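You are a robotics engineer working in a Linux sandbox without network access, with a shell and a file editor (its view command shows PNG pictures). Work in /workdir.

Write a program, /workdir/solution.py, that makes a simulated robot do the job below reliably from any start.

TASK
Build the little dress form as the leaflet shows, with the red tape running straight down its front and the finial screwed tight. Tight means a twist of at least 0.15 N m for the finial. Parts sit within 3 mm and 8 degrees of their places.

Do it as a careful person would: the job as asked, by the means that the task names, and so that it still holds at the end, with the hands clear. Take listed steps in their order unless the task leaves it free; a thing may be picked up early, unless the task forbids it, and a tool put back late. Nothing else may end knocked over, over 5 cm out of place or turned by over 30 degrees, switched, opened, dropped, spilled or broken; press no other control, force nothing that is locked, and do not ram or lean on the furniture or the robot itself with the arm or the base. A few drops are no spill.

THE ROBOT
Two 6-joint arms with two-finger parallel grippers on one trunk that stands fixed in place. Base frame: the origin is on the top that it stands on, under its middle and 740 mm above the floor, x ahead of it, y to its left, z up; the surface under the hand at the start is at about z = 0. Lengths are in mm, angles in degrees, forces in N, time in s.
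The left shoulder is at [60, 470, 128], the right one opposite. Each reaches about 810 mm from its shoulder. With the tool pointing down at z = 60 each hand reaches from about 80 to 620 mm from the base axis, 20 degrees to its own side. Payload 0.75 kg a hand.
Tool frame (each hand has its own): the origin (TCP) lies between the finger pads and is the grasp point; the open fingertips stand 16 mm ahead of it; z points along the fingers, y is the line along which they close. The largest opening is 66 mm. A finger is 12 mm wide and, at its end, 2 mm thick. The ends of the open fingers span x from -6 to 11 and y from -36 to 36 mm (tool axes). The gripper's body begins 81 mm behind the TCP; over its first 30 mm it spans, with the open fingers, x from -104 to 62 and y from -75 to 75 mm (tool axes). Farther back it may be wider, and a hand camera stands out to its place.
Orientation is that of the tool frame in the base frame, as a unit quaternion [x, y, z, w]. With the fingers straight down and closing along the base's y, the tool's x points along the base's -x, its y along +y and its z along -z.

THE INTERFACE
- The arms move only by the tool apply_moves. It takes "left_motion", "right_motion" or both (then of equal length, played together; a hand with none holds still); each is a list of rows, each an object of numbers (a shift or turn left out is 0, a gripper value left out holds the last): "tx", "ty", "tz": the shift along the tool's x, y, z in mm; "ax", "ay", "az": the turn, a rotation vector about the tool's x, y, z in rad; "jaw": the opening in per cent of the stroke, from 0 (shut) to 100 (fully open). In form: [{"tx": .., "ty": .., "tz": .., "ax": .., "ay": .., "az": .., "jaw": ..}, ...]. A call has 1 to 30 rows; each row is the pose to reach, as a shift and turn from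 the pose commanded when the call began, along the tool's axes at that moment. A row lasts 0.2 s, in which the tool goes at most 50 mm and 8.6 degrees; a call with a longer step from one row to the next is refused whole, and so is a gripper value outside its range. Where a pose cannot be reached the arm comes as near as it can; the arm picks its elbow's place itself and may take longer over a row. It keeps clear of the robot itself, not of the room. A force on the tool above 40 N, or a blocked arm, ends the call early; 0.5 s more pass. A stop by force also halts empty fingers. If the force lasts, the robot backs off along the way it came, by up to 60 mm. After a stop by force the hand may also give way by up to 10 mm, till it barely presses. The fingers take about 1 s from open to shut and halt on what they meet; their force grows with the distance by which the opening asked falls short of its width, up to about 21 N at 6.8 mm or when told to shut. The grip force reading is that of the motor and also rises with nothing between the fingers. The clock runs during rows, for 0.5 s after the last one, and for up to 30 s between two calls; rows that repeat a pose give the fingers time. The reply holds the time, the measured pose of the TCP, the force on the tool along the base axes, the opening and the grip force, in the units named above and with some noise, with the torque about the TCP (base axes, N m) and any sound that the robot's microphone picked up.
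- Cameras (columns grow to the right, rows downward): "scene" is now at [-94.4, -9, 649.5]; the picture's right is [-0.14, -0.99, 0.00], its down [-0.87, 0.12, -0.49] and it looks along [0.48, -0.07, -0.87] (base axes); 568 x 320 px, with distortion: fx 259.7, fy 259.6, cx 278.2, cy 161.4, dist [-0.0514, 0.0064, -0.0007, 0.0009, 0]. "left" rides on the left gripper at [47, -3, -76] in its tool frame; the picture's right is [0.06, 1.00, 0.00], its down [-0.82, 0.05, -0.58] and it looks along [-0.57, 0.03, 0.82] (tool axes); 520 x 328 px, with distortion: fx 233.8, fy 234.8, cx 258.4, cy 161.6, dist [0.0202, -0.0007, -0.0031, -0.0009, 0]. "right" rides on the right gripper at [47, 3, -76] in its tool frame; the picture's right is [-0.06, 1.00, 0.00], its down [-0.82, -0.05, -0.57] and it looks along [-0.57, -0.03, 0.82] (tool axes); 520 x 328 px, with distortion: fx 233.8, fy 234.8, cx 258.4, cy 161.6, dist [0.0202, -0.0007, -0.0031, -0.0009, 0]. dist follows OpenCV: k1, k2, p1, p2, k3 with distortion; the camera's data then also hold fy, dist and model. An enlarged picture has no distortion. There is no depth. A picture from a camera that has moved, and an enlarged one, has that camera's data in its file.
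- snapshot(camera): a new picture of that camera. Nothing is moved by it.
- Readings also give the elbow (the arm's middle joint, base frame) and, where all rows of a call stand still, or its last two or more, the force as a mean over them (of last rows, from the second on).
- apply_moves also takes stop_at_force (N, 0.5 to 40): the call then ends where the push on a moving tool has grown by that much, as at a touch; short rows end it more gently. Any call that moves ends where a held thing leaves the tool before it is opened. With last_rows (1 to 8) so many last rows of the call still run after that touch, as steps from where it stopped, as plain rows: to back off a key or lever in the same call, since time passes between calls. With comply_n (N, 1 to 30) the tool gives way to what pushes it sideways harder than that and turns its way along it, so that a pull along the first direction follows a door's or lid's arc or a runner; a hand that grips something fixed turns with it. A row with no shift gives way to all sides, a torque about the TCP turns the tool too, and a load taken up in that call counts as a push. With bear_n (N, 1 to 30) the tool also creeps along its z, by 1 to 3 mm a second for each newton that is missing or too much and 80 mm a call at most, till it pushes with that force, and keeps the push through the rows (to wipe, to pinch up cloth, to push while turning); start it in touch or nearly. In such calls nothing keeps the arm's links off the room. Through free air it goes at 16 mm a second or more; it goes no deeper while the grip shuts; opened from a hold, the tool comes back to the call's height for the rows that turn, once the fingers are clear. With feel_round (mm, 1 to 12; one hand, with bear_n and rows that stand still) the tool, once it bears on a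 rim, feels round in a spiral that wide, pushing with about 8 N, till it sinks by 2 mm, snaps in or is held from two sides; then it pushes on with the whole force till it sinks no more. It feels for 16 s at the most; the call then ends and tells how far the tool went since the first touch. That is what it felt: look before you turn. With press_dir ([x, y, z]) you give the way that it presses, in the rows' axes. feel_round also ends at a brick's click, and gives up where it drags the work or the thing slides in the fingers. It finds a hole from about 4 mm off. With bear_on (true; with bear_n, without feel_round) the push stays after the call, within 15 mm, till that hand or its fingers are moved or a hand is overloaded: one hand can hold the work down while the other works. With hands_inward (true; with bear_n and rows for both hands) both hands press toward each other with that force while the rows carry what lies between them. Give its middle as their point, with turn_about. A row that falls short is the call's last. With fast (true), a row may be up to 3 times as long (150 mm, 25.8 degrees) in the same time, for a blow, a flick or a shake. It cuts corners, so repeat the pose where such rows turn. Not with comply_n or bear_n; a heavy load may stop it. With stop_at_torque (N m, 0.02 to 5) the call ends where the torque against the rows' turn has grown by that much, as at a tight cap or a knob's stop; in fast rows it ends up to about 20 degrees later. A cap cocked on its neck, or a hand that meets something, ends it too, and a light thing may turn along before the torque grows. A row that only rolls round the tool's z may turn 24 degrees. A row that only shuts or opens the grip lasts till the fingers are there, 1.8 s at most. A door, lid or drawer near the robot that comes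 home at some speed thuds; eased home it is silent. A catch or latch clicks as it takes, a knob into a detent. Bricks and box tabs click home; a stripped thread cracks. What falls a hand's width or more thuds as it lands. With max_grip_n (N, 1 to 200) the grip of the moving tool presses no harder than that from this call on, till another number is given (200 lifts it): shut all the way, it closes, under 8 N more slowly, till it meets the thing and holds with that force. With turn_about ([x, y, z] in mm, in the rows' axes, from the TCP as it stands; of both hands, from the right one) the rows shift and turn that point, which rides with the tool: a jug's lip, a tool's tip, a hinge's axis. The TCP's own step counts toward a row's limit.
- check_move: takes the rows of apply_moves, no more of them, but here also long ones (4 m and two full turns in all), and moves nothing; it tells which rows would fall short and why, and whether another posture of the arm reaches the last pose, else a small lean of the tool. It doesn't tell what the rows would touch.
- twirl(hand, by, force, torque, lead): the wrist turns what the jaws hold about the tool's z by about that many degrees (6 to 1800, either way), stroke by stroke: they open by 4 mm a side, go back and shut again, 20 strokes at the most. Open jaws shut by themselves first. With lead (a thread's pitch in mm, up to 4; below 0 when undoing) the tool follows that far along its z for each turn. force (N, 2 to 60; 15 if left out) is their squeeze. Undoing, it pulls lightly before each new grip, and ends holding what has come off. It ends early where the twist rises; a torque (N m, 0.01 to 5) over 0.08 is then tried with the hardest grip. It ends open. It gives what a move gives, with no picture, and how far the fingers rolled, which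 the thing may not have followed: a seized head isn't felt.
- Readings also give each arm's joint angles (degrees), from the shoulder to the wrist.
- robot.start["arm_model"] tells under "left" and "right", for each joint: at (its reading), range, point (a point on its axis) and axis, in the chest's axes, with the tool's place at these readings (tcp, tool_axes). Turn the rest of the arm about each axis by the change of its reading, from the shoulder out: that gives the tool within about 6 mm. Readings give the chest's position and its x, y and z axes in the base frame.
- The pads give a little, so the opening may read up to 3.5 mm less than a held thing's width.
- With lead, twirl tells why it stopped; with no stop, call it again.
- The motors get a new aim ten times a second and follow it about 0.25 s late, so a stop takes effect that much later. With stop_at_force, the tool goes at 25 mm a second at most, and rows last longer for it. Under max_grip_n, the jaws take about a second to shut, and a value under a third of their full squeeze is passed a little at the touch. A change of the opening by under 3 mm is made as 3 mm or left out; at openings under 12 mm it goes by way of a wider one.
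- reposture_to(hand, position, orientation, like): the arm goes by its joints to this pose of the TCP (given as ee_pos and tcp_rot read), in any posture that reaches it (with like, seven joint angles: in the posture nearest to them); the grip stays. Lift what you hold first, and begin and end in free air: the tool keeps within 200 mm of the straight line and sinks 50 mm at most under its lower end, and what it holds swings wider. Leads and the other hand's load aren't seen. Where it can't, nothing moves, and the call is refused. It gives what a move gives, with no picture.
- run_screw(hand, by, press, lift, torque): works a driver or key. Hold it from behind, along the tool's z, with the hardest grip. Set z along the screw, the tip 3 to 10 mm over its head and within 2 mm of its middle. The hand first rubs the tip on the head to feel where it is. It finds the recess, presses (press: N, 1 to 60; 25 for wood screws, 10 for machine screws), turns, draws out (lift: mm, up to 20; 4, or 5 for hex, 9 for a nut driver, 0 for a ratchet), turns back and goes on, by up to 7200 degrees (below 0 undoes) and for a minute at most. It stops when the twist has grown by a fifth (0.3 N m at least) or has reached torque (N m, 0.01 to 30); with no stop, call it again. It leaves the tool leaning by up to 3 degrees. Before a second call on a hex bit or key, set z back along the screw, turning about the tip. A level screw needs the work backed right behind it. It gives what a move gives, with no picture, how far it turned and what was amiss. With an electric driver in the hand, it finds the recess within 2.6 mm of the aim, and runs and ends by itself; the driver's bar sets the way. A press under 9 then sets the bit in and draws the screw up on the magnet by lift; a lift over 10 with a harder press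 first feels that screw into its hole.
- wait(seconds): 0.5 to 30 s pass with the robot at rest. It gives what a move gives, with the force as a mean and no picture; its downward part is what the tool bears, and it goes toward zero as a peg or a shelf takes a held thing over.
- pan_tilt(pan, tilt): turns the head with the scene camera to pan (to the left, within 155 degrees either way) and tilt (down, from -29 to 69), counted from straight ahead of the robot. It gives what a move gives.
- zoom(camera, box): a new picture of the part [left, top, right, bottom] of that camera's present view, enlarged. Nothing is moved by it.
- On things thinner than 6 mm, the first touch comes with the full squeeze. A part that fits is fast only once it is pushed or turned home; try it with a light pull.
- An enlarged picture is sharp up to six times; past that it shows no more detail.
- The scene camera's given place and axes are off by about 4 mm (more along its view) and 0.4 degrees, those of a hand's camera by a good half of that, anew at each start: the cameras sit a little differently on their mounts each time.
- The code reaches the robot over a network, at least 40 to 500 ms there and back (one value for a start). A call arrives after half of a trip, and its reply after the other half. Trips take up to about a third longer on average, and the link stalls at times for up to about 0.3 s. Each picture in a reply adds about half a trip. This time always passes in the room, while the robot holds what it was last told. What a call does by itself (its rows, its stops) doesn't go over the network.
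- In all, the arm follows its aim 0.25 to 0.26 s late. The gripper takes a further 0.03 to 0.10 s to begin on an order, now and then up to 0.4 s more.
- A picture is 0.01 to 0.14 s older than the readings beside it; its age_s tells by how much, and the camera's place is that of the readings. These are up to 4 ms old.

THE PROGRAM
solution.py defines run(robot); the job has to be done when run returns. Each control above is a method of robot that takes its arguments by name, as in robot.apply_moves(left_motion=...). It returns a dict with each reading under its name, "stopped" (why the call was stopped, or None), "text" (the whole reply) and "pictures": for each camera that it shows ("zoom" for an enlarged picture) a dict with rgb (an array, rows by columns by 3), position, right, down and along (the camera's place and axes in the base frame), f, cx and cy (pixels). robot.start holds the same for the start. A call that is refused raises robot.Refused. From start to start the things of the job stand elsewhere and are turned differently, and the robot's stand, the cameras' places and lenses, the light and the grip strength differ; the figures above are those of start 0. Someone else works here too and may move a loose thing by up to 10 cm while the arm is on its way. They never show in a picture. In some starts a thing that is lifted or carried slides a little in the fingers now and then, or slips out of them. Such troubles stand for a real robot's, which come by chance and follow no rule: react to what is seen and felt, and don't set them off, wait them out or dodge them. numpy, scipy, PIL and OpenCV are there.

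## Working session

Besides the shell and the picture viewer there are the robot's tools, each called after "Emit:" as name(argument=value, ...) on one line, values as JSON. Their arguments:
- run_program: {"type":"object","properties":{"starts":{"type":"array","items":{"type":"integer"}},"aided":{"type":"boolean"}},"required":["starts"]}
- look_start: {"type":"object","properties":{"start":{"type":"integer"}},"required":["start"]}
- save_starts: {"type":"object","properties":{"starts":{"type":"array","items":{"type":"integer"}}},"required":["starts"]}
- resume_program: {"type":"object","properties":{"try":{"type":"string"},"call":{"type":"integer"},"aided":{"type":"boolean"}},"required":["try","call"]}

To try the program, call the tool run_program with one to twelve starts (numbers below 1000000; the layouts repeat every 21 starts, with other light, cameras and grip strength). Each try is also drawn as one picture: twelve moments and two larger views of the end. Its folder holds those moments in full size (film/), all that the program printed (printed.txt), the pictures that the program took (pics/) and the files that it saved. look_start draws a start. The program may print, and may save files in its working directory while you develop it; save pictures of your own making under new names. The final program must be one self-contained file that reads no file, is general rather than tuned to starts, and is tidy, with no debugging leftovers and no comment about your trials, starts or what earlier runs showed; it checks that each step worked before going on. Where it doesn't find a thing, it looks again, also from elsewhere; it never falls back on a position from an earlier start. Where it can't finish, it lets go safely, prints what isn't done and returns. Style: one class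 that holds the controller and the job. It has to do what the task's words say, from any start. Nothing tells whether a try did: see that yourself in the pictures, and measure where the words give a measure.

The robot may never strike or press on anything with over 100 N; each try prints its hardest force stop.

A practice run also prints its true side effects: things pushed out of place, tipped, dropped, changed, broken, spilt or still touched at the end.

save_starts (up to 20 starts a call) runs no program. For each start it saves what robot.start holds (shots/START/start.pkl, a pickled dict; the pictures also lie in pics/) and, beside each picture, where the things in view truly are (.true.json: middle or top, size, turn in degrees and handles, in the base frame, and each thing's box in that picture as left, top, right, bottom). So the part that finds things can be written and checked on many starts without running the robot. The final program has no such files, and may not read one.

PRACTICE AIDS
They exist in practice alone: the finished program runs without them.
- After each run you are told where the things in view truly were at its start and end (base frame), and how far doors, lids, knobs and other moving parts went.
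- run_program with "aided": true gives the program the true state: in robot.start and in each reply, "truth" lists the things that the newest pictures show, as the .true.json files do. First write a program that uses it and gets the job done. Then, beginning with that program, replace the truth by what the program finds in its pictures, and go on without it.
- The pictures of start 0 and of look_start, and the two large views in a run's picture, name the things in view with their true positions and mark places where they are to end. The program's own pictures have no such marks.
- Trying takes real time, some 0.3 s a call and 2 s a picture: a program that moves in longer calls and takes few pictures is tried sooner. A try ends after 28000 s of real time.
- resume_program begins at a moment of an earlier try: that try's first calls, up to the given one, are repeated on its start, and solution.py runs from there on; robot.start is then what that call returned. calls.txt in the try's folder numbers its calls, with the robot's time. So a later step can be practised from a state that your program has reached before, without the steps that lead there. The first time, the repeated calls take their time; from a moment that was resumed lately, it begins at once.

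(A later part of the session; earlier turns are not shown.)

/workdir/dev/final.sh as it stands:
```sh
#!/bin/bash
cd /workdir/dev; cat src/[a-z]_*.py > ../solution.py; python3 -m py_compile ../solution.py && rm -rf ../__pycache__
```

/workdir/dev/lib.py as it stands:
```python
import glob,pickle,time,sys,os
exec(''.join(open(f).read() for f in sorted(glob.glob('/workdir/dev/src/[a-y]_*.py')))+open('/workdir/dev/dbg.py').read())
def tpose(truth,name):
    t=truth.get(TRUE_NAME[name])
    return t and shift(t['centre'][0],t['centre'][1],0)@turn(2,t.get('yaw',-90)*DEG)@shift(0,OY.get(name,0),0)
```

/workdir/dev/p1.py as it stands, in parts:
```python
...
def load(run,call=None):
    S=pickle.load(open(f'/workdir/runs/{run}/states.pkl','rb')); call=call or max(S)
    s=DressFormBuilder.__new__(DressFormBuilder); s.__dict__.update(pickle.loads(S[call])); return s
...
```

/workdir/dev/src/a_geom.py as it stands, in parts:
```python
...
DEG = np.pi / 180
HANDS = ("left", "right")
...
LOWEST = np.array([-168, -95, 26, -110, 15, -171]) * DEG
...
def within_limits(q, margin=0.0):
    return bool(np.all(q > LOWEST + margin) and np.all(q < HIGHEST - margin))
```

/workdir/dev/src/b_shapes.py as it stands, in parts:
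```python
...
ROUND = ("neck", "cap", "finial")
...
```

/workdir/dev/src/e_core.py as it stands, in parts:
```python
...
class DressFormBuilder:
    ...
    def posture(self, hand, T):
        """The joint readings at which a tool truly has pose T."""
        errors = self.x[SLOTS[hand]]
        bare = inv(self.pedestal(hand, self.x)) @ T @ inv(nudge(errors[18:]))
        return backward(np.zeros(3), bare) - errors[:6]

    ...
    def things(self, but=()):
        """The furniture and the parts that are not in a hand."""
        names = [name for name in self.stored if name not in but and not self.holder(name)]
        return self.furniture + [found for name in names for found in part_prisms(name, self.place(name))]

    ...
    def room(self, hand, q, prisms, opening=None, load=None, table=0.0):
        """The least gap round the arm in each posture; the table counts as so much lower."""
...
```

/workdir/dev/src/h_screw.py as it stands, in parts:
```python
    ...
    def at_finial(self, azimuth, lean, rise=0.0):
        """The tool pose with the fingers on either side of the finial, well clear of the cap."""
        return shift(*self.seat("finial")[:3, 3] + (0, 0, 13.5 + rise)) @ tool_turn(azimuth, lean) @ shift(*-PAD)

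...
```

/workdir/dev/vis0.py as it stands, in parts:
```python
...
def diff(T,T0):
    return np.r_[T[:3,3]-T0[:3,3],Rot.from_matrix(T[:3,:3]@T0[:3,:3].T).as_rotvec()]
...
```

```bash
cd /workdir/runs; for d in 04[3-9]_start* 050_start*; do [ -s $d/log.txt ] || continue; grep -q wrench $d/log.txt || continue; echo "= $d $(grep ' plan ' $d/log.txt | cut -d' ' -f3- | tail -1) F=$(grep pinch $d/log.txt | tail -1 | cut -d' ' -f4) $(grep wrench $d/log.txt | tail -1| cut -d' ' -f3- | cut -c1-90)"; done; python3 - <<'E'
import json,glob
for s in range(21):
    for f in glob.glob(f'/workdir/shots/{s}/pics/*scene*.true.json'):
        t=[x for x in json.load(open(f))['things'] if x['name']=='iron foot']
        print(s,t and t[0].get('centre'),end='; ')
E
```

```text
= 045_start1 right 0 -285 170 F=32.9 [0.08 0.09 0.16 0.15 0.15 0.15 0.17 0.18 0.2  0.24 0.24] 25.2
= 045_start12 right 0 -285 170 F=32.9 [0.1  0.15 0.13 0.13 0.19 0.14 0.19 0.22 0.21 0.25] 25.3
= 045_start16 left 0 -440 170 F=21.7 [0.12 0.13 0.16 0.19 0.2  0.18 0.2  0.2  0.13] 25.8
= 045_start2 right 5 -285 170 F=26.1 [0.12 0.2  0.17 0.21 0.2  0.14] 25.2
= 045_start6 left 0 -435 170 F=32.9 [0.03 0.05 0.09 0.1  0.18 0.15 0.21 0.26] 25.2
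= 045_start9 left 10 -432 165 F=30.7 [0.09 0.13 0.22 0.23] 25.3
= 049_start10 left 0 -435 170 F=32.6 [0.12 0.13 0.19 0.2  0.2  0.23 0.22] 25.2
= 049_start11 left 0 -430 170 F=19.9 [0.07 0.09 0.08 0.11 0.17 0.17 0.18 0.18 0.09] 25.5
= 049_start13 right 0 -285 170 F=26.0 [0.1  0.07 0.11 0.16 0.21 0.19 0.27] 25.5
= 049_start14 right 5 -288 165 F=33.1 [0.07 0.09 0.07 0.1  0.11 0.15 0.17 0.18 0.2  0.21 0.24] 25.4
= 049_start15 left 0 -435 170 F=33.2 [0.15 0.14 0.17 0.18 0.21 0.23] 25.2
= 049_start18 right 0 -290 170 F=32.5 [0.11 0.11 0.13 0.17 0.22 0.2  0.21 0.25] 24.6
= 049_start19 left 5 -440 170 F=33.2 [0.1  0.12 0.13 0.2  0.24 0.28] 25.2
= 049_start4 left 0 -430 170 F=33.3 [0.1  0.08 0.12 0.1  0.12 0.18 0.18 0.19 0.25] 25.2
= 049_start5 right 5 -288 165 F=25.0 [0.09 0.09 0.12 0.11 0.14 0.18 0.21 0.2  0.23 0.22] 25.3
= 049_start7 right 5 -285 170 F=33.0 [0.05 0.08 0.06 0.13 0.11 0.14 0.18 0.2  0.2  0.24] 25.2
= 050_start11 left 0 -430 170 F=19.7 [0.11 0.17 0.18 0.16 0.22 0.19 0.16] 25.5
= 050_start17 right 5 -285 170 F=29.4 [0.1  0.11 0.11 0.13 0.16 0.17 0.21 0.2  0.22 0.24] 25.1
= 050_start21 right 30 -285 160 F=23.7 [-0.04  0.05  0.09  0.07  0.09  0.17  0.11  0.13  0.12  0.17  0.2   0.22  0.21] 25.4
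= 050_start24 right 5 -285 170 F=24.9 [0.02 0.09 0.12 0.12 0.16 0.21 0.23] 25.2
= 050_start29 right 15 -288 165 F=33.4 [0.06 0.08 0.11 0.13 0.11 0.15 0.14 0.16 0.12 0.16 0.18 0.19 0.19] 25.2
= 050_start33 right 5 -285 170 F=30.2 [0.12 0.17 0.22 0.24] 25.2
= 050_start37 left 0 -440 170 F=29.0 [0.05 0.1  0.14 0.14 0.16 0.17 0.26 0.27] 25.3
= 050_start38 right 10 -285 170 F=24.1 [0.01 0.08 0.06 0.1  0.14 0.14 0.2  0.21 0.2  0.22 0.19 0.09] 25.5
= 050_start40 left 0 -440 170 F=25.0 [0.07 0.07 0.13 0.1  0.12 0.14 0.17 0.17 0.19 0.21 0.11] 25.3
= 050_start8 right 15 -288 165 F=32.7 [0.1  0.16 0.17 0.16 0.18 0.22 0.26] 25.1
0 [180.0, 0.0, 17.0]; 1 []; 2 []; 3 [180.0, -50.0, 17.0]; 4 []; 5 [180.0, -50.0, 17.0]; 6 [180.0, 50.0, 17.0]; 7 [180.0, -50.0, 17.0]; 8 [180.0, -50.0, 17.0]; 9 [180.0, 50.0, 17.0]; 10 [180.0, 50.0, 17.0]; 11 [180.0, 100.0, 17.0]; 12 []; 13 []; 14 []; 15 [180.0, 50.0, 17.0]; 16 [130.0, 100.0, 17.0]; 17 [180.0, -50.0, 17.0]; 18 [180.0, -50.0, 17.0]; 19 []; 
```

```bash
cd /workdir/dev; cat p1.py; ./final.sh; cat > mem.py <<'E'
import pickle,runpy,tracemalloc,resource,time,cv2,numpy as np,sys
t=time.time(); G=runpy.run_path('/workdir/solution.py'); print('import',round(time.time()-t,1),resource.getrusage(0).ru_maxrss//1024)
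for run in ('056_start210','056_start214','056_start215','056_start218'):
    vs=pickle.load(open(f'/workdir/runs/{run}/views.pkl','rb'))
    v=vs[0]; v.rgb=cv2.imdecode(v.jpg,1); v.image=cv2.GaussianBlur(v.rgb.astype(np.float32),(0,0),0.8); del vs
    tracemalloc.start(); t=time.time(); T=G['find_leaflet'](v,v.cam0,G['materials'](v)); print(T[:2,3].round(),round(G['heading'](T)/G['DEG'],1),tracemalloc.get_traced_memory()[1]>>20,'MB',round(time.time()-t,1)); tracemalloc.stop()
print(resource.getrusage(0).ru_maxrss//1024)
E
python3 mem.py; dmesg 2>/dev/null | tail -5; cat /sys/fs/cgroup/memory.events 2>/dev/null
```

```text
from lib import *
def load(run,call=None):
    S=pickle.load(open(f'/workdir/runs/{run}/states.pkl','rb')); call=call or max(S)
    s=DressFormBuilder.__new__(DressFormBuilder); s.__dict__.update(pickle.loads(S[call])); return s
if __name__=='__main__':
    s=load('045_start11',380); name='cap'; T=s.place(name); print(T[:3,3],s.arms['left'].shoulder,s.pedestal('left',s.x)[:3,3],s.x[:6]/DEG)
    pr=s.things(but=(name,)); res=[]
    for az in range(0,360,15):
      for lean in range(-40,41,10):
        tool=shift(*T[:3,3])@shift(z=GRIP_HEIGHT[name] + 4.7 * abs(np.sin(lean * DEG)))@ tool_turn(az * DEG, lean * DEG) @ shift(*-TIP)
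        poses = tool, tool @ shift(z=-25), tool @ shift(z=-60), shift(z=25) @ tool
        for hand in HANDS:
            run=np.array([s.posture(hand,P) for P in poses])
            lim=min((run-LOWEST).min(),(HIGHEST-run).min())/DEG
            if lim>-3:
                b=s.balls(hand,run,46); g=gaps(b,pr)
                res.append((lim,hand,az,lean,(run[[0,2]]/DEG).round().tolist(),s.room(hand,run,pr,46,table=15).round(),g.min(1).round(),g.argmin(1)))
    for r in sorted(res,key=lambda r:-min(r[0]*2,r[5].min()))[:14]: print(round(r[0],1),*r[1:])
import 0.3 150
[381. 298.] -92.5 31 MB 0.1
[376. 235.] -102.0 28 MB 0.1
[418. 180.] -86.7 43 MB 0.1
[414. 114.] -87.3 30 MB 0.1
155
```

```bash
cd /workdir/dev; cat lib.py | head -20; cat > p14.py <<'E'
from p1 import *
def plan(self,count):
        prisms, azimuths, plans = self.things(but=ROUND), np.arange(144) * -5 * DEG, []
        for hand in HANDS:
            for lean in np.arange(-30, 31, 5) * DEG:
                run = np.array([self.posture(hand, self.at_finial(azimuth, lean, 4)) for azimuth in azimuths])
                good = [within_limits(q, 8 * DEG) for q in run] & (self.room(hand, run, prisms, 50) > 10)
                for first in range(72):
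                    stroke = run[first:first + np.argmin(np.append(good[first:first + count], False))]
                    if len(stroke) > 12 and abs(np.diff(stroke, axis=0)).max() < 1:
                        span, bend = (len(stroke) - 1) * 5 * DEG, stroke[:, 2].mean() - LOWEST[2]
                        merit = span - 2 * abs(lean) - 2 * np.exp(-bend / (12 * DEG)) - 0.1 * abs(stroke[:, 5].mean())
                        plans.append((merit,hand,round(lean/DEG),round(span/DEG),round((azimuths[first] - span / 2)/DEG),(stroke[[0,len(stroke)//2,-1],2]/DEG).round().tolist()))
        return max(plans)[1:]
for r in (200,210,214,215,217,218,219):
    s=load(f'056_start{r}'); print(r,plan(s,35),plan(s,17))
s=load('052_start113'); print(113,plan(s,35),plan(s,17))
E
python3 p14.py
```

```text
import glob,pickle,time,sys,os
exec(''.join(open(f).read() for f in sorted(glob.glob('/workdir/dev/src/[a-y]_*.py')))+open('/workdir/dev/dbg.py').read())
def tpose(truth,name):
    t=truth.get(TRUE_NAME[name])
    return t and shift(t['centre'][0],t['centre'][1],0)@turn(2,t.get('yaw',-90)*DEG)@shift(0,OY.get(name,0),0)
200 ('left', 0, 170, -430, [65.0, 65.0, 65.0]) ('left', 0, 80, -70, [65.0, 65.0, 65.0])
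210 ('left', 25, 150, -75, [38.0, 68.0, 38.0]) ('left', 15, 80, -75, [46.0, 52.0, 46.0])
214 ('left', 5, 170, -430, [47.0, 54.0, 48.0]) ('left', 5, 80, -70, [52.0, 54.0, 53.0])
215 ('right', 10, 170, -285, [48.0, 61.0, 49.0]) ('right', 5, 80, -285, [52.0, 53.0, 52.0])
217 ('right', 5, 170, -285, [48.0, 54.0, 48.0]) ('right', 5, 80, -285, [52.0, 54.0, 52.0])
218 ('right', 15, 165, -288, [50.0, 67.0, 50.0]) ('right', 5, 80, -290, [52.0, 53.0, 51.0])
219 ('left', 10, 165, -432, [49.0, 61.0, 50.0]) ('left', 5, 80, -80, [53.0, 54.0, 52.0])
113 ('right', 15, 165, -288, [50.0, 67.0, 50.0]) ('right', 5, 80, -290, [52.0, 53.0, 51.0])
```

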